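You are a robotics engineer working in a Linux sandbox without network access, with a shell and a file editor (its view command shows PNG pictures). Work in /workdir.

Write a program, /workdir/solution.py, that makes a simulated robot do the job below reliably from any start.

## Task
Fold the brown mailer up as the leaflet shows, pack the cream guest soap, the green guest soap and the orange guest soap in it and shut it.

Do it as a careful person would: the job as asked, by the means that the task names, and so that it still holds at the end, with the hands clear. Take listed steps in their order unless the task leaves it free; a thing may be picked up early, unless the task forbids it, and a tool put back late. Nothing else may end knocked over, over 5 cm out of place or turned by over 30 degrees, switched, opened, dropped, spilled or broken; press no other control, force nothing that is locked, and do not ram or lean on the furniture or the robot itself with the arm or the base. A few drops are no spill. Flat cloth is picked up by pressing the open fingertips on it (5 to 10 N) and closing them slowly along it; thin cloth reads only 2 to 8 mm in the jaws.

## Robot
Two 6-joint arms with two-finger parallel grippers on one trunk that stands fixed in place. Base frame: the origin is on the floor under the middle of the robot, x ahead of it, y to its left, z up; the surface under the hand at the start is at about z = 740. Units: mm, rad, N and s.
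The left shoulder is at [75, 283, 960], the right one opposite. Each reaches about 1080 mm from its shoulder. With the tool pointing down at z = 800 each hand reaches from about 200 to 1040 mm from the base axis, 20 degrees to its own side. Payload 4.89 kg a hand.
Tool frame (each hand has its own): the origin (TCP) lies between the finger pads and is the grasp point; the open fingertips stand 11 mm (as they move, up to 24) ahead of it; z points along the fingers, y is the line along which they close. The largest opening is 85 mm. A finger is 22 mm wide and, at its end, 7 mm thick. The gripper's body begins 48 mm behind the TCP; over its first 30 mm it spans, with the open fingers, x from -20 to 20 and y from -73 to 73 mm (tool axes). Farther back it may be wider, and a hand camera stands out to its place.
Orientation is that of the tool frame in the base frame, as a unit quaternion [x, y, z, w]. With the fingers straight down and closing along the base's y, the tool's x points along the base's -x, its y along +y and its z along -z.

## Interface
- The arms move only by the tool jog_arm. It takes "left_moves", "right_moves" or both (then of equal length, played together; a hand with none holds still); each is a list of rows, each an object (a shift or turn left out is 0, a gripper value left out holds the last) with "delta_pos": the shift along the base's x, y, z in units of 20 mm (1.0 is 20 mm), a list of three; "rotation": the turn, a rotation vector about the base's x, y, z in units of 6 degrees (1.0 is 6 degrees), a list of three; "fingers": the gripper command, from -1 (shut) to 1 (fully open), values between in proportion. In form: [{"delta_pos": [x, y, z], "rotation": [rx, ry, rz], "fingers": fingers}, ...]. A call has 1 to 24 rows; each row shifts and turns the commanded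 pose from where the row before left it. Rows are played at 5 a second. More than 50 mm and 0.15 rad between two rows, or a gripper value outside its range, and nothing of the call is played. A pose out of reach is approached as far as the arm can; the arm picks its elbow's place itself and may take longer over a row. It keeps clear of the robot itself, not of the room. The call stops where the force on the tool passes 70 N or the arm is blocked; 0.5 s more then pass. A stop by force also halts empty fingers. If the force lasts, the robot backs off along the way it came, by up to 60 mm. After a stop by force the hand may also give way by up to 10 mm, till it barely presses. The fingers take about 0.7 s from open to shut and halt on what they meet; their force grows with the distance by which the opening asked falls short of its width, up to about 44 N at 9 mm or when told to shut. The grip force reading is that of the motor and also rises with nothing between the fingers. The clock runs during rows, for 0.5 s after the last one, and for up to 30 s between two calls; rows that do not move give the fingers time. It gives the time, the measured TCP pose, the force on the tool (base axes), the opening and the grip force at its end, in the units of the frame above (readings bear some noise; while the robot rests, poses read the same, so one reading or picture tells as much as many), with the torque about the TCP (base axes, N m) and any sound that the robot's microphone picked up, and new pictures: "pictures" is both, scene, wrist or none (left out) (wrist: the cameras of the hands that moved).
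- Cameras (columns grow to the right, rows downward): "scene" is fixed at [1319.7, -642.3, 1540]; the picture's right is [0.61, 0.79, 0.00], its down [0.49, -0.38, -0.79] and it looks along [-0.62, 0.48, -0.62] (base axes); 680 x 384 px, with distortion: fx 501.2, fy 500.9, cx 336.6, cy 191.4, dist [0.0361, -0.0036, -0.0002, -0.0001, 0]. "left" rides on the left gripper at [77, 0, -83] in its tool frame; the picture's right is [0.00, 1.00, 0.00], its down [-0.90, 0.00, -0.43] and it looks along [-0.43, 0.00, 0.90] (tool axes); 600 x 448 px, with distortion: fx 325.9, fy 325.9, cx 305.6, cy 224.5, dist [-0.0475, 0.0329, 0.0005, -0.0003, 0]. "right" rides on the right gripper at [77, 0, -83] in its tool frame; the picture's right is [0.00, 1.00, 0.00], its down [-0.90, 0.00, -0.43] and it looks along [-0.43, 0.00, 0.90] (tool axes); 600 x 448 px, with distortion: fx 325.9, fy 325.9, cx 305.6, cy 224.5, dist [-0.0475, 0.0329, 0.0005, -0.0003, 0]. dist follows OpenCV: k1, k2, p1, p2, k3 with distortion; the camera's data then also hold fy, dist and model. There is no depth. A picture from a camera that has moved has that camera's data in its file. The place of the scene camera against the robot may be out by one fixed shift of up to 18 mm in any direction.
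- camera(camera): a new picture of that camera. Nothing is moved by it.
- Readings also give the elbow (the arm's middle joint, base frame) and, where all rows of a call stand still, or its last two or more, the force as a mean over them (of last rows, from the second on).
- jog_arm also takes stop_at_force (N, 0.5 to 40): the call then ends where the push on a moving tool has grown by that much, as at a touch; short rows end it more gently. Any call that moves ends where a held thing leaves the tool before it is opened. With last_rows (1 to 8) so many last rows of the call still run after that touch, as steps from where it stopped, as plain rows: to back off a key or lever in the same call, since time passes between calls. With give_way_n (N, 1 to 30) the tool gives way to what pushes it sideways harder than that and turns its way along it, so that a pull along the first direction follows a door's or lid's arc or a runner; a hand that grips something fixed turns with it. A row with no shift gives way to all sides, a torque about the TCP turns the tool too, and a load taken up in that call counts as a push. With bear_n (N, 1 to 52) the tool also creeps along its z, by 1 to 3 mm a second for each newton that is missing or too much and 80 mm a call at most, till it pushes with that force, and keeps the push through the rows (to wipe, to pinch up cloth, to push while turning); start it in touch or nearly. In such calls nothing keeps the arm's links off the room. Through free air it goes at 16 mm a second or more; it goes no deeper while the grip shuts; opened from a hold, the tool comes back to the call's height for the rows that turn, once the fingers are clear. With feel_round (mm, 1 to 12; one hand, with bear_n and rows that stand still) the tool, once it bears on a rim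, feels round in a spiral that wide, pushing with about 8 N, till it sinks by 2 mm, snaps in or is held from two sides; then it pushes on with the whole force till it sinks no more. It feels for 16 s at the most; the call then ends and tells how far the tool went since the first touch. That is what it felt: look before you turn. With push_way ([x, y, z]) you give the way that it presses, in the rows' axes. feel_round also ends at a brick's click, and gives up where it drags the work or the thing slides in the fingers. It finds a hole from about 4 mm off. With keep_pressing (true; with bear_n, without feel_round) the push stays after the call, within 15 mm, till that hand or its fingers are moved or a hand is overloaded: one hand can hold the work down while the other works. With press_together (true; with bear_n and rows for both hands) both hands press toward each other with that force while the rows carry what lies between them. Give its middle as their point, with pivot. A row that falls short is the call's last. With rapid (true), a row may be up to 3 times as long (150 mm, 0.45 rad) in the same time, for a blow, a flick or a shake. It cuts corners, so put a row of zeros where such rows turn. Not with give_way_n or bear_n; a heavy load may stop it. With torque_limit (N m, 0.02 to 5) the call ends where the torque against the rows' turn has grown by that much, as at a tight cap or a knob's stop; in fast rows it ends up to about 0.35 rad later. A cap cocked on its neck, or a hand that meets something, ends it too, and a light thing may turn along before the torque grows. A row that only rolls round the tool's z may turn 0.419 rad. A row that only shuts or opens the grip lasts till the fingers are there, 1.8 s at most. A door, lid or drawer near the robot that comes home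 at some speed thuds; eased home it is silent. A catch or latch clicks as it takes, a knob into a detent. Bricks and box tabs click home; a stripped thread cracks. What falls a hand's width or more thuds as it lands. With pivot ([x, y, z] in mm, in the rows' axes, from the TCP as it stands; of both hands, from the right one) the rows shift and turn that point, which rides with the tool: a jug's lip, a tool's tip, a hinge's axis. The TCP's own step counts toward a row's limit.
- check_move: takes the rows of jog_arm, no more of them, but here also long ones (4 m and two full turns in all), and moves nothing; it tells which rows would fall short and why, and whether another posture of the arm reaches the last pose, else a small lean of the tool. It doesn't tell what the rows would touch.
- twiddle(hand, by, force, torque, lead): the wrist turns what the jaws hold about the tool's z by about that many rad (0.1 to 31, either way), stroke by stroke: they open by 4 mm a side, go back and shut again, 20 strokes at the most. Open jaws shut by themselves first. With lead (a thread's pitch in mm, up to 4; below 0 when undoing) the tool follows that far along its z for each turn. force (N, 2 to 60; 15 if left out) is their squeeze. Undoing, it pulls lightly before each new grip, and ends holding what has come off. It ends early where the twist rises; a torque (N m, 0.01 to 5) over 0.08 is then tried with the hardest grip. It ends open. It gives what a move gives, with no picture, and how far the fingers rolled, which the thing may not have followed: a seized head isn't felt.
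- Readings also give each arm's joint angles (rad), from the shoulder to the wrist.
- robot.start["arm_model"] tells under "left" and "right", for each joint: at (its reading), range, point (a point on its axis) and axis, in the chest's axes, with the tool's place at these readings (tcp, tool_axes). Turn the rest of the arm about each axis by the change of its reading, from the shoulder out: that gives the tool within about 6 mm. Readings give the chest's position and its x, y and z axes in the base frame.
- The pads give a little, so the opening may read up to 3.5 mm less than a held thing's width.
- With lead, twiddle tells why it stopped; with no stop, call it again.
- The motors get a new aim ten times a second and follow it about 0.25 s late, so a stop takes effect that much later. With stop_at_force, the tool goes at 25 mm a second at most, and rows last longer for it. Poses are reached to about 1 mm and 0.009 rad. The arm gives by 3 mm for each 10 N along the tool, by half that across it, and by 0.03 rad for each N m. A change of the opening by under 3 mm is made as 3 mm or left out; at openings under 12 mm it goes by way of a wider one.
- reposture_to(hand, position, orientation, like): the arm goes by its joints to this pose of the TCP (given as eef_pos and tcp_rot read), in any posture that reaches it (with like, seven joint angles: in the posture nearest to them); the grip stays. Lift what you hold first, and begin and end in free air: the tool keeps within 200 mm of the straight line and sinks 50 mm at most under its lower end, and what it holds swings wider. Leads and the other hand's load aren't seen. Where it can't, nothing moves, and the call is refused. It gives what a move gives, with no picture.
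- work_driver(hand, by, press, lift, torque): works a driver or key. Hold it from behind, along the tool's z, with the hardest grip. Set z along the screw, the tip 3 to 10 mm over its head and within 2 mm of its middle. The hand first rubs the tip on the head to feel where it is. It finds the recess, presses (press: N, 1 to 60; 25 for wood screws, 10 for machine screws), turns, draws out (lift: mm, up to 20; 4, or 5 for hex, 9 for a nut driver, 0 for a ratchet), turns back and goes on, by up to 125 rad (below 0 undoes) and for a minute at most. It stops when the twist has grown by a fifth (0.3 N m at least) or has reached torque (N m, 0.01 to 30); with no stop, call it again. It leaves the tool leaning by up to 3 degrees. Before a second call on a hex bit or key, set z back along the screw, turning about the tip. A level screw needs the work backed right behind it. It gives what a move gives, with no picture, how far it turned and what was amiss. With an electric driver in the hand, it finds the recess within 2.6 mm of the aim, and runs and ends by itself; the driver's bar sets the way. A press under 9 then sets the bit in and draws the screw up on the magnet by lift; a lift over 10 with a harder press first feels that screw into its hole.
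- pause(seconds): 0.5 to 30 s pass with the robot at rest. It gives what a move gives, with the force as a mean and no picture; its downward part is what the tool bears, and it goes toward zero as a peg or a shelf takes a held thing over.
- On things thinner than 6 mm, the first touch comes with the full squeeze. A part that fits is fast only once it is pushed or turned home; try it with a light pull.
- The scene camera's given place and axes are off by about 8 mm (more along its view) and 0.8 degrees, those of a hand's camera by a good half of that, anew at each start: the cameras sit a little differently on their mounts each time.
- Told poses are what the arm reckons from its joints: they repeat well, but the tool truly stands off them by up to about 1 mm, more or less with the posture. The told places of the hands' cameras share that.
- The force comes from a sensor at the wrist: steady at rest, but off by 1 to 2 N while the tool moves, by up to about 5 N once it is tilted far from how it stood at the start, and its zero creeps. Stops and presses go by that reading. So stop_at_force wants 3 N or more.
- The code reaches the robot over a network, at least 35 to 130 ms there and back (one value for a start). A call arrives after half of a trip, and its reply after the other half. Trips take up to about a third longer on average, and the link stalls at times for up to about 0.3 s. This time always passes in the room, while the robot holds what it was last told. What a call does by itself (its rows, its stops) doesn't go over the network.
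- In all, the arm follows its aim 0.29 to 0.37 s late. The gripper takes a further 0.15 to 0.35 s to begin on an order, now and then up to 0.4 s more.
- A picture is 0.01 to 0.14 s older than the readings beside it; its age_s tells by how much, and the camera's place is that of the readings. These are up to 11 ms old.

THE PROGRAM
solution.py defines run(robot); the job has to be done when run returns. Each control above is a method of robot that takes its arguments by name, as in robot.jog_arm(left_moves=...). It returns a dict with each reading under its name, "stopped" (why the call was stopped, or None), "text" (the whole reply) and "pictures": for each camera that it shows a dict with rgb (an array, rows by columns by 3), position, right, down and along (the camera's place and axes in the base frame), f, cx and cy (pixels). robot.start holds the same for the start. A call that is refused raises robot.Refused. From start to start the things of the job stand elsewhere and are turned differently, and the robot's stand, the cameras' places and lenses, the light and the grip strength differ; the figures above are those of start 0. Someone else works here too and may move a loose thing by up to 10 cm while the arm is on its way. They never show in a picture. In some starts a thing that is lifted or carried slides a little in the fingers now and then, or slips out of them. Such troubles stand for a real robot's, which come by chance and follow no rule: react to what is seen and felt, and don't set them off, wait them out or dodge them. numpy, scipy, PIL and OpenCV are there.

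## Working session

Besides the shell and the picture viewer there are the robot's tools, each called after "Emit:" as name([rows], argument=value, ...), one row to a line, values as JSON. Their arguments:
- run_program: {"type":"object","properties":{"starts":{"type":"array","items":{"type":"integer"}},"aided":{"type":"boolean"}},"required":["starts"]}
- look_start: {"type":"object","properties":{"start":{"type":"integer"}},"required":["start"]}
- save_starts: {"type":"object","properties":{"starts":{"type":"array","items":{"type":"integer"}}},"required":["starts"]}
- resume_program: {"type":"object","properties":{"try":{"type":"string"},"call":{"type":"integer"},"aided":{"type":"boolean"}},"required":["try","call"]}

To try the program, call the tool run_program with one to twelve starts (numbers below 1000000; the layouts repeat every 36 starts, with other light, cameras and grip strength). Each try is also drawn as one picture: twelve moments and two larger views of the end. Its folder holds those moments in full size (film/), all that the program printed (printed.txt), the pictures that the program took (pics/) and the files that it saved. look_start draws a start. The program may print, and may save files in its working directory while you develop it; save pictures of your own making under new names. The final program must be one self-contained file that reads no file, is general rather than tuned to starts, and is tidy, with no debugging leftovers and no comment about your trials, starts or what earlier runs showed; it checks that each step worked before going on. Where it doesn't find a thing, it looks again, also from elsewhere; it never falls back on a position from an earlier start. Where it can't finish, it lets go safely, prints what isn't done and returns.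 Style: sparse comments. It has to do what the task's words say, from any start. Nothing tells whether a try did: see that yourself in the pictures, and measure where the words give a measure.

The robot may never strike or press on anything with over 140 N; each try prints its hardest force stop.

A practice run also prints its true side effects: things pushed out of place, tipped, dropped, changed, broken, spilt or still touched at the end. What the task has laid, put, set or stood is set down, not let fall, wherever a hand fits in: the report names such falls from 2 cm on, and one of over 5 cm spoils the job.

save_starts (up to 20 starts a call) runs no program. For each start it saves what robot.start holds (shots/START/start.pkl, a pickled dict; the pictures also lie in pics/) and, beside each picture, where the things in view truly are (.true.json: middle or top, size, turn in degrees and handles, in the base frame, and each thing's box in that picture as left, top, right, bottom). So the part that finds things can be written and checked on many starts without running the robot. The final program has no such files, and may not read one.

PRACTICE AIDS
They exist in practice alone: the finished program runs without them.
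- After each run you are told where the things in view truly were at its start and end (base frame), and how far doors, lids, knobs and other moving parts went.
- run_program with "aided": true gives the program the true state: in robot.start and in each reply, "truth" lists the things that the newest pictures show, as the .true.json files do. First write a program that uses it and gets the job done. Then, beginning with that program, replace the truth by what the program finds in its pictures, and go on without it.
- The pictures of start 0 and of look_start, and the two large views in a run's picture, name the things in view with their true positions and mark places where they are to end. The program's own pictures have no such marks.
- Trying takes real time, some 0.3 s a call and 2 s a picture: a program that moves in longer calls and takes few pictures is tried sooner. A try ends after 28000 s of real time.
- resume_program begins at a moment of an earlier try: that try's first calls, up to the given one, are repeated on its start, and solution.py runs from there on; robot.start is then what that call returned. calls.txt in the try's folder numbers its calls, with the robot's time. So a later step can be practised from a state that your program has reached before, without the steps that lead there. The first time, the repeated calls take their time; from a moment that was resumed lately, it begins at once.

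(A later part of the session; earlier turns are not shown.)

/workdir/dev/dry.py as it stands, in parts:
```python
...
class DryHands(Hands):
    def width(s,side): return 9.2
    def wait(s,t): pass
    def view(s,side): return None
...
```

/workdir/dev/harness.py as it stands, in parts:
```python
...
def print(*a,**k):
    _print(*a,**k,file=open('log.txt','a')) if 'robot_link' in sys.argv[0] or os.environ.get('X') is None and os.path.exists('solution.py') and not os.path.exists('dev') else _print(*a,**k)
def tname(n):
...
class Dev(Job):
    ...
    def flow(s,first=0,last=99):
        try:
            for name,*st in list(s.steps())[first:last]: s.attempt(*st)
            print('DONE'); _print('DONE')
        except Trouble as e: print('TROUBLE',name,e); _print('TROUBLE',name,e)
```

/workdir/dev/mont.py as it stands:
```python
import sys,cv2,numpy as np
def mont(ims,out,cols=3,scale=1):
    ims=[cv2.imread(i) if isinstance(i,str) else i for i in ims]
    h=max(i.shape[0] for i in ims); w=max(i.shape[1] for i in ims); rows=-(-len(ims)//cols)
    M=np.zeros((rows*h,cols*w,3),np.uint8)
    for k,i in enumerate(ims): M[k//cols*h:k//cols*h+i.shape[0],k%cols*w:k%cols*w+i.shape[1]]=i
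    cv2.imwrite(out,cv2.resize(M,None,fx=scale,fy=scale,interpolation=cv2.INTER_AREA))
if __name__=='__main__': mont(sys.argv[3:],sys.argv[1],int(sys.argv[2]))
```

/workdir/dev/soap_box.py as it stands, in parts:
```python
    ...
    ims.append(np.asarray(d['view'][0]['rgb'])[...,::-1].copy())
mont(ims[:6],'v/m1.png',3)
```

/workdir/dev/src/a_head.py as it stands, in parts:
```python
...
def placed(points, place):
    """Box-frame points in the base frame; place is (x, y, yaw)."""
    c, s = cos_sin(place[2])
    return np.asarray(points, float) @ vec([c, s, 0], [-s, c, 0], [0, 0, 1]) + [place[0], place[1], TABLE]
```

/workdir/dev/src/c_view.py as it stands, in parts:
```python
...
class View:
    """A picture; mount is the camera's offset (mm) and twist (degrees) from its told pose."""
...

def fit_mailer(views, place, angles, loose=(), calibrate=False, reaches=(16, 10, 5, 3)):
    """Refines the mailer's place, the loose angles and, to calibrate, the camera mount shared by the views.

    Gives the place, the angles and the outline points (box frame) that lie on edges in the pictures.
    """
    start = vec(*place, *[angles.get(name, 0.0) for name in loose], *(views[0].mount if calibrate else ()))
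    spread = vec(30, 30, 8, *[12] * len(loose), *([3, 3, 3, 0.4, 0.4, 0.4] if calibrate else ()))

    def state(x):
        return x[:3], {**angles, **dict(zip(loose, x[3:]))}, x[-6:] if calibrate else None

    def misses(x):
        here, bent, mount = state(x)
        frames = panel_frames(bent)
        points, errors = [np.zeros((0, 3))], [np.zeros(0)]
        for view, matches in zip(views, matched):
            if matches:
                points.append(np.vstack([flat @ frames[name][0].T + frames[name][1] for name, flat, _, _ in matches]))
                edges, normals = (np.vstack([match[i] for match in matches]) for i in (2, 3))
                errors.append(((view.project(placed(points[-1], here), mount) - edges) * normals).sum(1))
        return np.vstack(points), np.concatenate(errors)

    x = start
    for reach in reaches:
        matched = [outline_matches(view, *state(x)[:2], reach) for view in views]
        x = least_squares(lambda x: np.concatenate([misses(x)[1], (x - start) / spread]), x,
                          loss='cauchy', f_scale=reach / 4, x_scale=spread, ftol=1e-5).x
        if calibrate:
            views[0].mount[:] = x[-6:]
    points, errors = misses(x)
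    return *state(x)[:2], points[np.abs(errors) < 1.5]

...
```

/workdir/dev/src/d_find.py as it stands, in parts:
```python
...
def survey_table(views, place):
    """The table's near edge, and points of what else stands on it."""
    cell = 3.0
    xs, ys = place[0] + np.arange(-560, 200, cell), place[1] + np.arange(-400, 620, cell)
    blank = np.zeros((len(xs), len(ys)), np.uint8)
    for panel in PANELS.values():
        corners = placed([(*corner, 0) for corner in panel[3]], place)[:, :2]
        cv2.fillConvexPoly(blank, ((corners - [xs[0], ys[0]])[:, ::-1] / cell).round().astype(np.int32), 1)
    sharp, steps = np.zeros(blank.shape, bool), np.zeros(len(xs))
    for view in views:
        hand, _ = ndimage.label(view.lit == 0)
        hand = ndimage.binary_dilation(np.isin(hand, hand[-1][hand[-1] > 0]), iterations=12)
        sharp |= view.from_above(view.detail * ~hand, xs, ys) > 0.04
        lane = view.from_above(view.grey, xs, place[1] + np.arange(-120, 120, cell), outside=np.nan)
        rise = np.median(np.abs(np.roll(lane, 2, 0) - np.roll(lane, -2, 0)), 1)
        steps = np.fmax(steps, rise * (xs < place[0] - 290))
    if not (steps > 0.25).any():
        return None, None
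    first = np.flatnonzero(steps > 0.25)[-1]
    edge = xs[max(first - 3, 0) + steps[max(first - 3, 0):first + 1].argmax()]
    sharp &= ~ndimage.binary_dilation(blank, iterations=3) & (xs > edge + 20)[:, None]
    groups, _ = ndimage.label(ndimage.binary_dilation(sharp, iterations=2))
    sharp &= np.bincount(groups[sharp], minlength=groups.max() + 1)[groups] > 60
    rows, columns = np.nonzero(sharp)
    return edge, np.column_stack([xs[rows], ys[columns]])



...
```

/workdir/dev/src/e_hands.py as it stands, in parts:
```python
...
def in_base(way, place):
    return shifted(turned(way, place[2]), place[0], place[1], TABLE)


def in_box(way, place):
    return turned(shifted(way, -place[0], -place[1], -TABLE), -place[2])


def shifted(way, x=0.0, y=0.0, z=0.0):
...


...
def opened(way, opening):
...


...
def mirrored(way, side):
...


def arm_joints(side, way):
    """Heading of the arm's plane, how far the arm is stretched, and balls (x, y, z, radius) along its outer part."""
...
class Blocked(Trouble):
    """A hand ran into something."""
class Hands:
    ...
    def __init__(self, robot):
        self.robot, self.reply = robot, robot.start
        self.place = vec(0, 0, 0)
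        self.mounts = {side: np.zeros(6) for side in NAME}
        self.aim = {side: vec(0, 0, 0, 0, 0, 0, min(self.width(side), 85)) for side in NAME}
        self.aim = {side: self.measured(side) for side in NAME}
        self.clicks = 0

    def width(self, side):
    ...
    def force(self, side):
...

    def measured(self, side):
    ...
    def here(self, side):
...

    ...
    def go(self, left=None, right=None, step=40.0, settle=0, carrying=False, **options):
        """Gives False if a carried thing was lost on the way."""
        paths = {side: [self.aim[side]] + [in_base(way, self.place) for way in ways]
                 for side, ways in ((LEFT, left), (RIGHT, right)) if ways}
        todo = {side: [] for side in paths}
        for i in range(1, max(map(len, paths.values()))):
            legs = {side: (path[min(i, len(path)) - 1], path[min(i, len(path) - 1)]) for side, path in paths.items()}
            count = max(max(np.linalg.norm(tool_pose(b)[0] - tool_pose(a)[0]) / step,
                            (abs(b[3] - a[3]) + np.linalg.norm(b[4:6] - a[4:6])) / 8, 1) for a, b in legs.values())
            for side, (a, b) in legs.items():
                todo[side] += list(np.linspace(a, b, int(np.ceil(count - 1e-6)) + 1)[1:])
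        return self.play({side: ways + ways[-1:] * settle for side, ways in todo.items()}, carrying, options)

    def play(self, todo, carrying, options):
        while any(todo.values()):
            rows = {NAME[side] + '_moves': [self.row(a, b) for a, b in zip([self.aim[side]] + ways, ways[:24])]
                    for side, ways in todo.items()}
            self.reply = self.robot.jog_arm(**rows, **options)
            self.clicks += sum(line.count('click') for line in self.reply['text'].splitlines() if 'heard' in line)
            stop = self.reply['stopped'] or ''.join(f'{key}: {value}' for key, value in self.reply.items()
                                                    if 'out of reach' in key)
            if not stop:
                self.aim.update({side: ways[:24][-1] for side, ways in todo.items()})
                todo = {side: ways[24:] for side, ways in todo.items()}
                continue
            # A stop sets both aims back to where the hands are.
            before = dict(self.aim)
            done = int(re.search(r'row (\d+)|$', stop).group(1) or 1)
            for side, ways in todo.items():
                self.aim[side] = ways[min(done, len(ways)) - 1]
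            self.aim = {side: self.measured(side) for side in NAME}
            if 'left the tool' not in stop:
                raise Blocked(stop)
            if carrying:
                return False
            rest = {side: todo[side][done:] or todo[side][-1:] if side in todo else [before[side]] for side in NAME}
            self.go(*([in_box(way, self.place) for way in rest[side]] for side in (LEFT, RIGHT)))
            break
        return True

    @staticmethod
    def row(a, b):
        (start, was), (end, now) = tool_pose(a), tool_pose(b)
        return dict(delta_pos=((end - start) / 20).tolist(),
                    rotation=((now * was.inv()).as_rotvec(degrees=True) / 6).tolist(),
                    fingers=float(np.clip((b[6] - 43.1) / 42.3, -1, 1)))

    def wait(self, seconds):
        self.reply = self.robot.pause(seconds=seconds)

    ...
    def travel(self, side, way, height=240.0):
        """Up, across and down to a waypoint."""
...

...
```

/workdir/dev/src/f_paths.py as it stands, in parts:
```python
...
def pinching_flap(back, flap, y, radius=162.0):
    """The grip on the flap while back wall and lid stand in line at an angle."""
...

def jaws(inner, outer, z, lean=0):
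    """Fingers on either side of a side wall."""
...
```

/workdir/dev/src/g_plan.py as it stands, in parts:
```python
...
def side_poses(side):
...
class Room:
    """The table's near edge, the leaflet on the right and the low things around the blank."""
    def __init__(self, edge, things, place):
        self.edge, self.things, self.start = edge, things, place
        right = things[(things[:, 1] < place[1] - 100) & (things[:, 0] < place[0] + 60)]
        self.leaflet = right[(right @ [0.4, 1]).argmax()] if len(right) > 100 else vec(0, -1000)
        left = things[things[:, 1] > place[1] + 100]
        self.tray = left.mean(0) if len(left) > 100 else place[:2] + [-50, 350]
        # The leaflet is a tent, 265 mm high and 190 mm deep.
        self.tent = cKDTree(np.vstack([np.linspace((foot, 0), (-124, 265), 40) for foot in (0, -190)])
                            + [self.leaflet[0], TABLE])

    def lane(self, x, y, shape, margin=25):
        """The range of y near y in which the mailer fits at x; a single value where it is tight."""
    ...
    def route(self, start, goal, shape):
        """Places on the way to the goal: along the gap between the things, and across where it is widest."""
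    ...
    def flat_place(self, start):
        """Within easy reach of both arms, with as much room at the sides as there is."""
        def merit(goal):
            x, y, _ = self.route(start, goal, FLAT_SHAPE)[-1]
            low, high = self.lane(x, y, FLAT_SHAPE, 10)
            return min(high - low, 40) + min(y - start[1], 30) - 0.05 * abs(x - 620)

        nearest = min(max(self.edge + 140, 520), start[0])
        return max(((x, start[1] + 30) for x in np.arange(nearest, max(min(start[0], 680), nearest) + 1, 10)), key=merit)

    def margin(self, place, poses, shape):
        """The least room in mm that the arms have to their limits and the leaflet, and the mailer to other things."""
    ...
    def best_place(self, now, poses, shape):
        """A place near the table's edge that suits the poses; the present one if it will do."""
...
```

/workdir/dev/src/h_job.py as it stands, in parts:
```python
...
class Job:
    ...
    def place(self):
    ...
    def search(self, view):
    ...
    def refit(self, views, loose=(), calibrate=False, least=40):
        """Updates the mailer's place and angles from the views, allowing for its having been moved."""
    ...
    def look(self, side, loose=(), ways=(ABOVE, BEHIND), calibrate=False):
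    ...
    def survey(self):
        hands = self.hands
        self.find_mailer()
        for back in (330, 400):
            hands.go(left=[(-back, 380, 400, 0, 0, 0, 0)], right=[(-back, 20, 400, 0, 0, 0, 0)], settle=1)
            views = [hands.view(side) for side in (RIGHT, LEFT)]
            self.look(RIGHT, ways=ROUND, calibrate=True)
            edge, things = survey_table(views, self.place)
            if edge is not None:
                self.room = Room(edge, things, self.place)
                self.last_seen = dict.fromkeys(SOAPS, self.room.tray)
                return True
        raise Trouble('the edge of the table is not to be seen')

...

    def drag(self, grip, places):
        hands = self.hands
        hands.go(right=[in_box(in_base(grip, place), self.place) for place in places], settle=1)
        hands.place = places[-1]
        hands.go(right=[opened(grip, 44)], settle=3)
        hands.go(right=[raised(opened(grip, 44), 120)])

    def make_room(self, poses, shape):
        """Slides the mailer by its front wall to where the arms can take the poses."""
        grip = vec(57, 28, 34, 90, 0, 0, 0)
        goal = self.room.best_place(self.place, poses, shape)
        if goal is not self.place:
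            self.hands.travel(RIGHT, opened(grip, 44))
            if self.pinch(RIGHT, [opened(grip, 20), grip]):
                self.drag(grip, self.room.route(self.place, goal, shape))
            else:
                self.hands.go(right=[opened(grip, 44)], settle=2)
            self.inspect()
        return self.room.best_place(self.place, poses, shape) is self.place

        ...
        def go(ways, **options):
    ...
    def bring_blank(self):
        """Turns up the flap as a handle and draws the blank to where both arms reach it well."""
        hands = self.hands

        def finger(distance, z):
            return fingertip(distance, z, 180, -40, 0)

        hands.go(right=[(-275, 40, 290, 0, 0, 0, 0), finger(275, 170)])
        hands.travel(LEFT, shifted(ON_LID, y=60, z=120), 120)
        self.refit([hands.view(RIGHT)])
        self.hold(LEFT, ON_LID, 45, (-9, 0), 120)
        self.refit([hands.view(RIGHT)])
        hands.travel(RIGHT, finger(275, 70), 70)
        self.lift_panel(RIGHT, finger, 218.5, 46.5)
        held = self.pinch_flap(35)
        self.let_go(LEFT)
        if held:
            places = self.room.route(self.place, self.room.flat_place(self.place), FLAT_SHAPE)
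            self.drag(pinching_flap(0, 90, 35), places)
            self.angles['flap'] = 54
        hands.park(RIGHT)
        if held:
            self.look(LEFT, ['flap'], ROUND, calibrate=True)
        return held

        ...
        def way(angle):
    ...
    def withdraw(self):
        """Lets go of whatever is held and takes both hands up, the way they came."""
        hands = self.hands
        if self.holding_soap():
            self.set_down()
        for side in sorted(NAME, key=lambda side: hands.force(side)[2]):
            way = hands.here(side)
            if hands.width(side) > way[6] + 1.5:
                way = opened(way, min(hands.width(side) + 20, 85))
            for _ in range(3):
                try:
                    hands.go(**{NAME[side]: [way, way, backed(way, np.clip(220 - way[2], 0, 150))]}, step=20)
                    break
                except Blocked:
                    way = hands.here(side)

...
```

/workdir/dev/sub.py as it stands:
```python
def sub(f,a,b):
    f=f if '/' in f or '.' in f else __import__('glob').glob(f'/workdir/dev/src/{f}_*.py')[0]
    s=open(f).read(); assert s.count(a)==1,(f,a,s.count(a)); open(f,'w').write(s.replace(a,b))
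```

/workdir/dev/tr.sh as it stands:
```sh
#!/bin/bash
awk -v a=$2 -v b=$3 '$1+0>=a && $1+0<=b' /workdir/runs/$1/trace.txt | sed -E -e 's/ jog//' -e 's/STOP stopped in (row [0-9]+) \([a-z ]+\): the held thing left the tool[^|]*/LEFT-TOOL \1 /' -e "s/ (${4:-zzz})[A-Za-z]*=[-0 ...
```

```bash
cd /workdir && python3 - <<'E'
import sys,re; sys.path.insert(0,'dev')
from sub import sub
sub('h','''        """Pushes the raised side over and presses just inside the wall top's crease."""
        def move(*ways, **options):
            self.hands.move(side, [jaws(y, y, z) for y, z in ways], **options)

        move((185, 125), (185, 68))
        move((125, 68), (104, 67), step=15)
        move((96, 64), (92, 58), (92, 46), step=4, settle=1)
        self.hands.wait(6)
        move((94, 62), (115, 72), (135, 100), step=12)

    def roll_side(self, side):
        """One finger rights the outer wall, the other rolls the inner wall over the ears; the tabs click home."""
        hands = self.hands

        def move(*ways, **options):
            hands.move(side, [jaws(*way) for way in ways], **options)

        hands.travel(side, mirrored(jaws(103, 172, 100, 25), side), 100)
        move((100, 169, 50, 25), (80, 125, 51, 25), (68, 102, 47, 25), step=8)
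        move((60, 102, 40), (65, 100, 29), (76, 100, 20), (76, 100, 13), step=5, settle=1)
        clicks = hands.clicks
        move((94.5, 94.5, 13), step=4, settle=4)
        if hands.width(side) > 11:
            move((94.5, 94.5, 19), step=3, settle=2)
        for z in (0, -6):
            if hands.width(side) < 11 and hands.clicks < clicks + 2:
                move((94.5, 94.5, z), step=3, settle=3)
        move((94.5, 94.5, 11), (75, 114, 12), settle=3)
        move((75, 114, 110), (130, 170, 130))
        return hands.clicks > clicks
''','''        """Pushes the raised side over, presses just inside the wall top's crease and opens the jaws astride it."""
        self.move_jaws(side, (185, 185, 125), (185, 185, 68))
        self.move_jaws(side, (125, 125, 68), (104, 104, 67), step=15)
        self.move_jaws(side, (96, 96, 64), (92, 92, 58), (92, 92, 46), step=4, settle=1)
        self.hands.wait(6)
        self.move_jaws(side, (92, 92, 60))
        self.move_jaws(side, (84, 104, 60), (78, 120, 60), (75, 135, 60), settle=2)
        self.move_jaws(side, (75, 135, 44), step=6)

    def catch_side(self, side):
        """Gets astride a side that has sprung open again."""
        self.hands.travel(side, mirrored(jaws(103, 172, 100, 25), side), 100)
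        self.move_jaws(side, (100, 169, 50, 25), (80, 125, 51, 25), (68, 102, 47, 25), step=8)

    def roll_side(self, side):
        """Rolls the inner wall over the ears, squeezes it flat and draws it down till its tabs click."""
        hands = self.hands
        clicks = hands.clicks
        self.move_jaws(side, (60, 102, 40), step=6, settle=2)
        self.move_jaws(side, (65, 100, 29), step=4, settle=2)
        self.move_jaws(side, (76, 100, 20), (76, 100, 13), step=4, settle=2)
        self.move_jaws(side, (94.5, 94.5, 13), step=4, settle=4)
        if hands.width(side) > 11:
            self.move_jaws(side, (94.5, 94.5, 19), step=3, settle=2)
        for depth in (14, 19):
            if hands.width(side) < 11 and hands.clicks < clicks + 2:
                self.move_jaws(side, (94.5, 94.5, hands.measured(side)[2] - TABLE - depth), step=3, settle=3)
        z = hands.measured(side)[2] - TABLE
        self.move_jaws(side, (94.5, 94.5, z), (75, 114, z + 1), settle=3)
        self.move_jaws(side, (75, 114, 110), (130, 170, 130))
        return hands.clicks > clicks
''')
sub('h','''    def raise_side(self, side):''','''    def move_jaws(self, side, *ways, **options):
        self.hands.move(side, [jaws(*way) for way in ways], **options)

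    def raise_side(self, side):''')
sub('h','''        hands.move(side, [jaws(140, 205, 80), jaws(140, 205, 22)])
''','''        self.move_jaws(side, (140, 205, 80), (140, 205, 22))
''')
sub('h','''            hands.move(side, [jaws(140, 205, 28), jaws(140, 205, 120)])
''','''            self.move_jaws(side, (140, 205, 28), (140, 205, 120))
''')
sub('h','''        hands.move(side, [jaws(y, y, z) for y, z in arc], step=12)
        hands.wait(6)
        hands.move(side, [jaws(80, 130, 82)], settle=3)
        hands.move(side, [jaws(95, 145, 125)])
''','''        self.move_jaws(side, *[(y, y, z) for y, z in arc], step=12)
        hands.wait(6)
        self.move_jaws(side, (80, 130, 82), settle=3)
        self.move_jaws(side, (95, 145, 125))
''')
sub('h','''        if wall not in self.angles and self.raise_side(side):
''','''        if wall in self.angles:
            self.catch_side(side)
        elif self.raise_side(side):
''')
E
grep -n "" runs/052_start0/printed.txt | head; python3 -c "
exec(open('/workdir/dev/harness.py').read())
S=pickle.load(open(glob.glob('dev/states2/1798401006_5156_594.pkl')[0],'rb'))
for s in S: print(s['n'],s['place'],s['room']['edge'],s['room']['leaflet'],s['room']['tray'])
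p=S[1]['place']
for b,f in ((90,15),(100,15),(114,10)): print(arm_joints(RIGHT,in_base(pinching_flap(b,f,15,164),p))[:2])
R=Room.__new__(Room); R.__dict__=S[0]['room']; print(R.flat_place(S[0]['place']), R.route(S[0]['place'],R.flat_place(S[0]['place']),FLAT_SHAPE)[-1])
for x in range(500,700,20): print(x,R.lane(x,-30,FLAT_SHAPE,10))
"; cat dev/kin.py | head -50
```

```text
1:TROUBLE raising the back wall right hand out of reach, approached as far as the arm can: row 1 (row 1: joint 3 at its end (1 is at the shoulder); short by 29.0 mm and 0.0 rad)
11 [788.6 -59.1  -0.2] 363.6216097974483 [ 588.6 -276.1] [665.9 349.1]
41 [676.  -31.2  -0.1] 363.6216097974483 [ 588.6 -276.1] [665.9 349.1]
(np.float64(22.246064163331898), np.float64(686.79200193464))
(np.float64(20.21586834659415), np.float64(752.1101529747988))
(np.float64(18.460934979474565), np.float64(818.8387067532651))
(np.int64(660), np.float64(-29.050250661853205)) [660.  -29.1   0. ]
500 (np.float64(-58.05025066185323), np.float64(-17.050250661853198))
520 (np.float64(-55.05025066185323), np.float64(-17.050250661853198))
540 (np.float64(-55.05025066185323), np.float64(-17.050250661853198))
560 (np.float64(-55.05025066185323), np.float64(-17.050250661853198))
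580 (np.float64(-55.05025066185323), np.float64(-17.050250661853198))
600 (np.float64(-55.05025066185323), np.float64(-17.050250661853198))
620 (np.float64(-55.05025066185323), np.float64(-17.050250661853198))
640 (np.float64(-55.05025066185323), np.float64(-14.050250661853198))
660 (np.float64(-64.05025066185323), np.float64(-11.050250661853198))
680 (np.float64(-119.05025066185323), np.float64(-8.050250661853198))
import numpy as np
from scipy.spatial.transform import Rotation as Rot
Z=np.array([0,0,1.])
def ik(h,P,R,flip=False):
    """returns dict of points or None; R is a 3x3"""
    s=1 if h=='left' else -1
    B=np.array([60,420.*s,960]); z=R[:,2]
    w2=P-242.1*z
    d=w2-B; r=np.hypot(d[0],d[1])
    if r<140: return None
    a=np.arctan2(d[1],d[0])+s*np.arcsin(134/r)
    e=np.array([np.cos(a),np.sin(a),0]); n=np.array([-e[1],e[0],0])
    k=np.cross(z,n); sin5=np.linalg.norm(k); k=k/sin5*(-1 if flip else 1)
    w1i=w2-100*k
    w1=w1i+s*127*n
    u,v=(w1-B)@e,w1[2]-960; D=np.hypot(u,v)
    Dc=min(D,816.9)
    b=np.arctan2(v,u)+np.arccos(np.clip((425**2+Dc*Dc-392**2)/(2*425*Dc),-1,1))
    el=B+425*(np.cos(b)*e+np.sin(b)*Z)-s*7*n
    j7=np.arctan2(-R[:,0]@np.cross(k,z)*1,-R[:,0]@k)
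    return dict(B=B,n=n*s,el=el,w1=w1,w1i=w1i,w2=w2,k=k,D=D,j7=j7,sin5=sin5,P=P,R=R)
def caps(A):
    n=A['n'];el=A['el'];w1=A['w1'];k=A['k'];P=A['P'];R=A['R'];z=R[:,2]
    return [(A['B']-138*n,el-131*n,52),(el-20*n,el-140*n,58),(el,w1,42),(w1+20*n,w1-120*n,44),(A['w1i']-20*k,A['w2'],44),(A['w2']-20*z,P-95*z,44)]
def segpts(a,b,n=12): return a+np.linspace(0,1,n)[:,None]*(b-a)
def leaflet_clear(A,xt,ye):
    """xt: x of top edge, ye: y of its left edge"""
    m=1e9
    for a,b,r in caps(A):
        p=segpts(a,b,24)
        t=np.clip(((p[:,0]-xt)*124+(p[:,2]-1005)*-265)/(124**2+265**2),0,1)
        d=np.sqrt((p[:,0]-xt-124*t)**2+(p[:,2]-1005+265*t)**2+np.maximum(p[:,1]-ye,0)**2)
        m=min(m,d.min()-r)
    return m
def arms_clear(A,B):
    m=1e9
    for a,b,r in caps(A):
        for c,d,q in caps(B):
            m=min(m,np.linalg.norm(segpts(a,b)[:,None]-segpts(c,d)[None],axis=2).min()-r-q)
    return m
```

```bash
cd /workdir && python3 - <<'E'
import sys,re; sys.path.insert(0,'dev')
from sub import sub
s=open('dev/src/e_hands.py').read()
a=s.index('    def play(self'); b=s.index('    @staticmethod\n    def row')
s=s[:a]+'''    def play(self, todo, carrying, options):
        while any(todo.values()):
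            rows = {NAME[side] + '_moves': [self.row(a, b) for a, b in zip([self.aim[side]] + ways, ways[:24])]
                    for side, ways in todo.items()}
            self.reply = self.robot.jog_arm(**rows, **options)
            self.clicks += sum(line.count('click') for line in self.reply['text'].splitlines() if 'heard' in line)
            stop = self.reply['stopped'] or ''
            short = {side: text for side in todo for key, text in self.reply.items()
                     if f'{NAME[side]} hand out of reach' in key}
            report = stop + ''.join(short.values())
            done = int(re.search(r'row (\\d+)|$', report).group(1) or 24)
            idle = {side: [self.aim[side]] for side in NAME if side not in todo}
            self.aim.update({side: ways[:done][-1] for side, ways in todo.items()})
            todo = {side: ways[done:] or [self.aim[side]] * bool(stop) for side, ways in todo.items()}
            if not report:
                continue
            # A stop sets both aims back to where the hands are, falling short only that hand's.
            self.aim.update({side: self.measured(side) for side in (NAME if stop else short)})
            if 'left the tool' in stop and not carrying or not stop and any(todo.values()):
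                return self.resume({**idle, **todo}, carrying=carrying, **options)
            if 'left the tool' in stop:
                return False
            if stop:
                self.resume({side: ways for side, ways in idle.items() if f'({NAME[side]} hand)' not in stop})
            if stop or float(re.search(r'short by ([\\d.]+)|$', report).group(1) or 0) > 20:
                raise Blocked(report)
        return True

    def resume(self, ways, **options):
        ways = {NAME[side]: [in_box(way, self.place) for way in ways[side]] for side in ways}
        return self.go(**ways, **options) if ways else True

'''+s[b:]
open('dev/src/e_hands.py','w').write(s)
sub('e',"""        todo = {side: [] for side in paths}
""","""        todo = {side: [] for side in paths}
        self.working = min(paths)
""")
sub('e',"""        self.clicks = 0
""","""        self.clicks, self.working = 0, RIGHT
""")
sub('e',"""            if stop:
                self.resume({side: ways for side, ways in idle.items() if f'({NAME[side]} hand)' not in stop})
            if stop or float(re.search(r'short by ([\\d.]+)|$', report).group(1) or 0) > 20:
                raise Blocked(report)
""","""            if stop:
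                self.resume({side: ways for side, ways in idle.items() if f'({NAME[side]} hand)' not in stop})
            if stop or float(re.search(r'short by ([\\d.]+)|$', report).group(1) or 0) > 20:
                self.working = min(todo)
                raise Blocked(report)
""")
sub('e',"""        todo = {side: [] for side in paths}
        self.working = min(paths)
""","""        todo = {side: [] for side in paths}
""")
sub('e',"self.clicks, self.working = 0, RIGHT","self.clicks, self.blocked = 0, RIGHT")
sub('e',"self.working = min(todo)","self.blocked = min(todo)")
sub('h',"for side in sorted(NAME, key=lambda side: hands.force(side)[2]):\n            way = hands.here(side)\n            if hands.width(side) > way[6] + 1.5:\n                way = opened(way, min(hands.width(side) + 20, 85))",
"for side in (hands.blocked, -hands.blocked):\n            way = hands.here(side)\n            if hands.width(side) > way[6] + 1.5:\n                way = opened(way, min(hands.width(side) + 30, 85))")
sub('h',"self.drag(pinching_flap(0, 90, 35), places)","self.drag(pinching_flap(0, 90, 35), places, 17)")
sub('h','''    def drag(self, grip, places):
        hands = self.hands
        hands.go(right=[in_box(in_base(grip, place), self.place) for place in places], settle=1)
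''','''    def drag(self, grip, places, lag):
        """The mailer follows by lag mm late, as the panel that is held leans over."""
        hands = self.hands
        grip = shifted(grip, lag * np.sign(places[-1][0] - self.place[0]))
        hands.go(right=[in_box(in_base(grip, place), self.place) for place in places], settle=1)
''')
sub('h',"self.drag(grip, self.room.route(self.place, goal, shape))","self.drag(grip, self.room.route(self.place, goal, shape), 0)")
sub('g',"max(min(start[0], 680), nearest)","max(min(start[0], 660), nearest)")
open('solution.py','w').write('''exec(open('/workdir/dev/harness.py').read())
def run(robot):
    Dev(robot).flow()
''')
E
sed -n '/def drag/,/def lift_panel/p' dev/src/h_job.py; dev/tr.sh 052_start2 127 146 'L|R|flap|back|front' 140 | sed -E 's/l\[[^)]*\)//'; dev/tr.sh 052_start2 28 34 'zz' 170
```

```text
    def drag(self, grip, places, lag):
        """The mailer follows by lag mm late, as the panel that is held leans over."""
        hands = self.hands
        grip = shifted(grip, lag * np.sign(places[-1][0] - self.place[0]))
        hands.go(right=[in_box(in_base(grip, place), self.place) for place in places], settle=1)
        hands.place = places[-1]
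        hands.go(right=[opened(grip, 44)], settle=3)
        hands.go(right=[raised(opened(grip, 44), 120)])

    def make_room(self, poses, shape):
        """Slides the mailer by its front wall to where the arms can take the poses."""
        grip = vec(57, 28, 34, 90, 0, 0, 0)
        goal = self.room.best_place(self.place, poses, shape)
        if goal is not self.place:
            self.hands.travel(RIGHT, opened(grip, 44))
            if self.pinch(RIGHT, [opened(grip, 20), grip]):
                self.drag(grip, self.room.route(self.place, goal, shape), 0)
            else:
                self.hands.go(right=[opened(grip, 44)], settle=2)
            self.inspect()
        return self.room.best_place(self.place, poses, shape) is self.place

    # ---- folding

    def lift_panel(self, side, finger, crease, length, beyond=()):
127 t=316  R[55 27 38 90 0 -0] w43.6 F(-0 -0 0)  | d=[-1.4  0.2  0.1]
128 t=318  R[55 27 37 90 0 -0] w2.8 F(-0 -0 0)  | d=[-1.4  0.2  0.1]
129 t=322  R[-102 27 35 90 0 -0] w2.8 F(-0 -0 -0)  | d=[-158.4    0.2    0.1]
130 t=324  R[55 28 33 90 0 -0] w44.0 F(-0 -0 0)  | d=[-2.2  0.4  0. ]
131 t=325  R[54 27 121 90 0 -0] w44.0 F(-1 -0 -0)  | d=[-2.2  0.4  0. ]
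132 t=330  R[45 -1 245 0 16 0] w82.4 F(-0 0 0)  | d=[-2.2  0.4  0. ]
134 t=332  R[-75 -1 307 0 0 -0] w82.4 F(-1 -0 0)  | d=[-2.2  0.4  0. ]
136 t=335  R[-43 -321 339 60 -0 -0] w60.0 F(-1 -0 0)  | d=[-1.1 -0.3  0. ]
137 t=340  R[54 27 38 90 0 0] w43.2 F(-0 -0 0)  | d=[-1.1 -0.3  0. ]
138 t=343  R[54 27 38 90 0 0] w2.8 F(-0 -0 1)  | d=[-3.1 -0.3  0. ]
139 t=346  R[55 269 35 90 -0 0] w2.8 F(-1 -0 0)  | d=[ -1.1 241.7   0. ]
140 t=347  R[55 28 33 90 0 0] w44.0 F(-1 -0 0)  | d=[-2.2  0.   0. ]
141 t=348  R[55 28 122 90 -0 0] w44.0 F(-1 -1 0)  | d=[-2.2  0.   0. ]
142 t=353  R[44 -1 246 0 16 0] w85.2 F(-0 0 0)  | d=[-2.2  0.   0. ]
144 t=355  R[-76 -1 307 0 0 0] w85.2 F(-1 -0 0)  | d=[-2.2  0.   0. ]
146 t=358  R[-43 -321 340 60 0 0] w59.6 F(-1 0 0)  | d=[-0.7 -0.3 -0. ]
28 t=52 l[-149 60 6 -45 -1 31] w0.0 F(4 0 37) R[-218 36 26 90 0 -0] w3.2 F(-7 0 3)  | flap=90 d=[1.4 0.5 0.1]
29 t=54 L[-155 108 105 -45 -0 30] w0.0 F(-3 1 -0) r[-216 36 21 90 -0 -0] w2.8 F(-1 -1 3)  | flap=90 d=[ 3.4 -0.5  0.1]
30 t=59 L[-411 719 235 -60 -0 0] w60.0 F(0 -1 0) r[-216 36 21 90 -0 -0] w2.8 F(-1 0 3)  | flap=89 d=[ 3.4 -0.5  0.1]
31 t=64 l[-411 719 240 -60 -0 0] w60.0 F(0 -0 0) R[-454 83 21 90 -0 -0] w2.8 F(1 0 3)  | flap=89 d=[-234.6   46.5    0.1]
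32 t=66 l[-173 671 240 -60 -0 0] w60.0 F(0 -0 0) R[-217 35 17 90 -0 0] w44.0 F(-0 0 0)  | flap=51 d=[16.8 -2.6  0. ]
33 t=68 l[-173 671 240 -60 -0 0] w60.0 F(0 -0 1) R[-217 36 120 90 -0 0] w44.0 F(-0 0 0)  | flap=51 d=[16.8 -2.6  0. ]
34 t=72 l[-173 671 240 -60 -0 0] w60.0 F(-0 -1 0) R[-172 -320 326 60 0 0] w60.4 F(-0 0 0)  |  d=[16.8 -2.6  0. ]
```

```bash
cd /workdir && python3 - <<'E'
import sys,re; sys.path.insert(0,'dev')
from sub import sub
sub('h',"self.drag(pinching_flap(0, 90, 35), places, 17)","self.drag(pinching_flap(0, 90, 35), places)")
sub('h','''    def drag(self, grip, places, lag):
        """The mailer follows by lag mm late, as the panel that is held leans over."""
        hands = self.hands
        grip = shifted(grip, lag * np.sign(places[-1][0] - self.place[0]))
''','''    def drag(self, grip, places):
        hands = self.hands
''')
sub('h',"self.room.route(self.place, goal, shape), 0)","self.room.route(self.place, goal, shape))")
sub('g',"max(min(start[0], 660), nearest)","max(min(start[0], 640), nearest)")
exec(open('/workdir/dev/harness.py').read())
S=pickle.load(open('dev/states2/1798401007_5170_734.pkl','rb'))
R=Room.__new__(Room); R.__dict__=S[0]['room']; print(R.edge,R.leaflet,R.tray)
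for s in S[5:8]:
    p=s['place']; g=R.best_place(p,side_poses(RIGHT),WALLED_SHAPE); print(s['n'],p,g,R.route(p,g,WALLED_SHAPE)[-1],R.margin(p,side_poses(RIGHT),WALLED_SHAPE),R.margin(g,side_poses(RIGHT),WALLED_SHAPE))
im=np.full((1000,1200,3),255,np.uint8)
for x,y in R.things: cv2.circle(im,(int(600-y),int(1200-x)),1,(0,0,0),-1)
cv2.line(im,(0,int(1200-R.edge)),(1200,int(1200-R.edge)),(0,0,255)); cv2.imwrite('v/m1.png',cv2.resize(im,None,fx=.6,fy=.6,interpolation=cv2.INTER_AREA))
E
```

```text
463.1796169302896 [ 769.2 -277.9] [800.7 303.6]
126 [ 677.4 -114.2   -0.1] [521.2 128.    0. ] [ 521.2 -114.4    0. ] -42.56178847649612 21.191684999334107
136 [ 520.1 -113.7   -0. ] [521.2 128.    0. ] [521.2 128.    0. ] -32.818205898459354 21.191684999334107
146 [519.7 128.3   0. ] [519.7 128.3   0. ] [519.7 128.3   0. ] 22.63543364779587 22.63543364779587
```

View /workdir/v/m1.png

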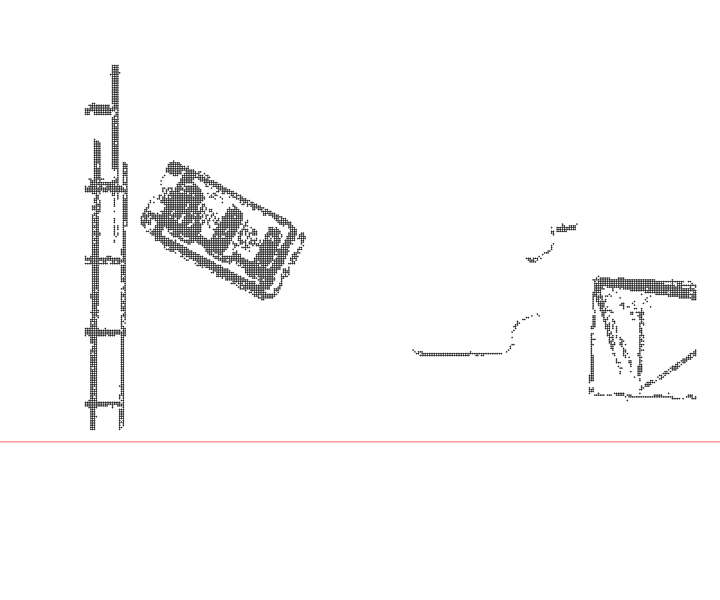

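```bash
cd /workdir && python3 - <<'E'
import sys,re; sys.path.insert(0,'dev')
from sub import sub
sub('d','''    blank = np.zeros((len(xs), len(ys)), np.uint8)
    for panel in PANELS.values():
        corners = placed([(*corner, 0) for corner in panel[3]], place)[:, :2]
        cv2.fillConvexPoly(blank, ((corners - [xs[0], ys[0]])[:, ::-1] / cell).round().astype(np.int32), 1)
    sharp, steps = np.zeros(blank.shape, bool), np.zeros(len(xs))
''','''    blank = np.zeros((len(xs), len(ys)), np.uint8)
    for panel in PANELS.values():
        corners = placed([(*corner, 0) for corner in panel[3]], place)[:, :2]
        cv2.fillConvexPoly(blank, ((corners - [xs[0], ys[0]])[:, ::-1] / cell).round().astype(np.int32), 1)
    apart = ndimage.distance_transform_edt(blank == 0) * cell
    sharp, steps = np.zeros(blank.shape, bool), np.zeros(len(xs))
''')
sub('d','''    sharp &= ~ndimage.binary_dilation(blank, iterations=3) & (xs > edge + 20)[:, None]
    groups, _ = ndimage.label(ndimage.binary_dilation(sharp, iterations=2))
    sharp &= np.bincount(groups[sharp], minlength=groups.max() + 1)[groups] > 60
''','''    sharp &= (apart > 9) & (xs > edge + 20)[:, None]
    groups, _ = ndimage.label(ndimage.binary_dilation(sharp, iterations=2))
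    sharp &= np.bincount(groups[sharp & (apart > 25)], minlength=groups.max() + 1)[groups] > 60
''')
sub('b' if 0 else 'c','''def fit_mailer(views, place, angles, loose=(), calibrate=False, reaches=(16, 10, 5, 3)):
''','''def fit_mailer(views, place, angles, loose=(), calibrate=False, known=False):
''')
sub('c','''    spread = vec(30, 30, 8, *[12] * len(loose), *([3, 3, 3, 0.4, 0.4, 0.4] if calibrate else ()))
''','''    spread = vec(*vec(30, 30, 8) * (0.002 if known else 1), *[12] * len(loose), *[3, 3, 3, 0.4, 0.4, 0.4] * calibrate)
''')
sub('c',"for reach in reaches:","for reach in (16, 10, 5, 3):")
sub('h',"""            edge, things = survey_table(views, self.place)
""","""            fit_mailer(views[1:], self.place, {}, calibrate=True, known=True)
            edge, things = survey_table(views, self.place)
""")
sub('g',"self.tray = left.mean(0) if","self.tray = np.median(left, 0) if")
open('dev/survey_test.py','w').write('''exec(open('/workdir/dev/harness.py').read())
from mont import mont
L=pickle.load(open('dev/layouts.pkl','rb')); ims=[]
def pic(f):
    d=json.load(open(f[:-4]+'.json')); d['rgb']=cv2.imread(f)[...,::-1]; return d
for run in sys.argv[1:]:
    tag=open(f'{run}/log.txt').readline().split()[1]; S=pickle.load(open(f'dev/states2/{tag}.pkl','rb'))[0]; k=int(run.split('start')[1])%36
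    f=sorted(glob.glob(f'{run}/pics/*.png')); f=[x for x in f if not os.path.basename(x).startswith('000')][:2]
    V=[View(pic(f[0]),S['mounts'][RIGHT]),View(pic(f[1]),np.zeros(6))]; p=S['place']
    n=len(fit_mailer(V[1:],p,{},calibrate=True,known=True)[2])
    R=Room(*survey_table(V,p),p); print(k,n,V[1].mount,'edge',round(R.edge-L[k]['m'][0]+430),'leaf',R.leaflet-L[k]['leaf'],'tray',R.tray-L[k]['tray'])
    im=np.full((800,1100,3),255,np.uint8)
    for x,y in R.things: cv2.circle(im,(int(650-y+p[1]),int(220-x+p[0])),1,(0,0,0),-1)
    cv2.line(im,(0,int(220+p[0]-R.edge)),(1200,int(220+p[0]-R.edge)),(0,0,255)); ims.append(cv2.resize(im,None,fx=.35,fy=.35,interpolation=cv2.INTER_AREA))
mont(ims,'v/m1.png',4)
''')
E
ls runs/052_start2/pics | head -6; cat > dev/py <<'E'
#!/bin/bash
cd /workdir; f=$1; python3 -c "import sys; sys.path.insert(0,'dev'); sys.argv=sys.argv[1:]; __name__='__main__'; exec(open('$f').read())" "$@"
E
chmod +x dev/py; dev/py dev/survey_test.py runs/052_start*
```

```text
000_left.json
000_left.png
000_right.json
000_right.png
000_scene.json
000_scene.png
0 202 [-1.3  3.7  1.8 -0.1 -0.   0.2] edge 4 leaf [ 6.6 -4.1] tray [ 9.6 29.9]
2 185 [ 0.   6.5  2.5 -0.8  0.9 -0.4] edge 3 leaf [-0.8 11.1] tray [-6.8 74.1]
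33 208 [-4.4 -2.9 -5.3  0.2  0.4 -0.7] edge 2 leaf [-4.6  0.5] tray [-10.6  31.5]
```

View /workdir/v/m1.png

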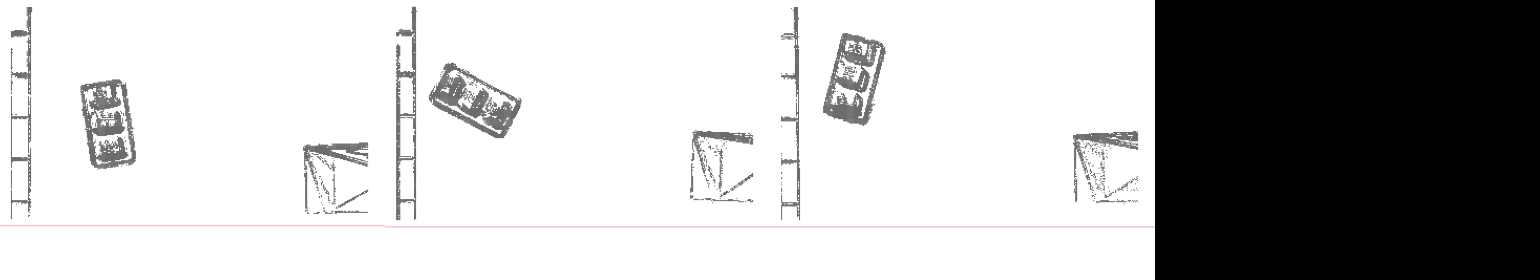

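```bash
cd /workdir && python3 - <<'E'
import sys,re; sys.path.insert(0,'dev')
from sub import sub
sub('h',"""        for back in (330, 400):
            hands.go(left=[(-back, 380, 400, 0, 0, 0, 0)], right=[(-back, 20, 400, 0, 0, 0, 0)], settle=1)
            views = [hands.view(side) for side in (RIGHT, LEFT)]
            self.look(RIGHT, ways=ROUND, calibrate=True)
""","""        hands.go(left=[(-330, 380, 400, 0, 0, 0, 0)])
        self.look(RIGHT, ways=ROUND, calibrate=True)
        for back in (330, 400):
            hands.go(left=[(-back, 380, 400, 0, 0, 0, 0)], right=[(-back, 20, 400, 0, 0, 0, 0)], settle=1)
            views = [hands.view(side) for side in (RIGHT, LEFT)]
            self.refit(views[:1])
""")
s=open('dev/survey_test.py').read().replace("startswith('000')][:2]","startswith('000')][3:5]"); open('dev/survey_test.py','w').write(s)
E
```

```text
(no output)
```

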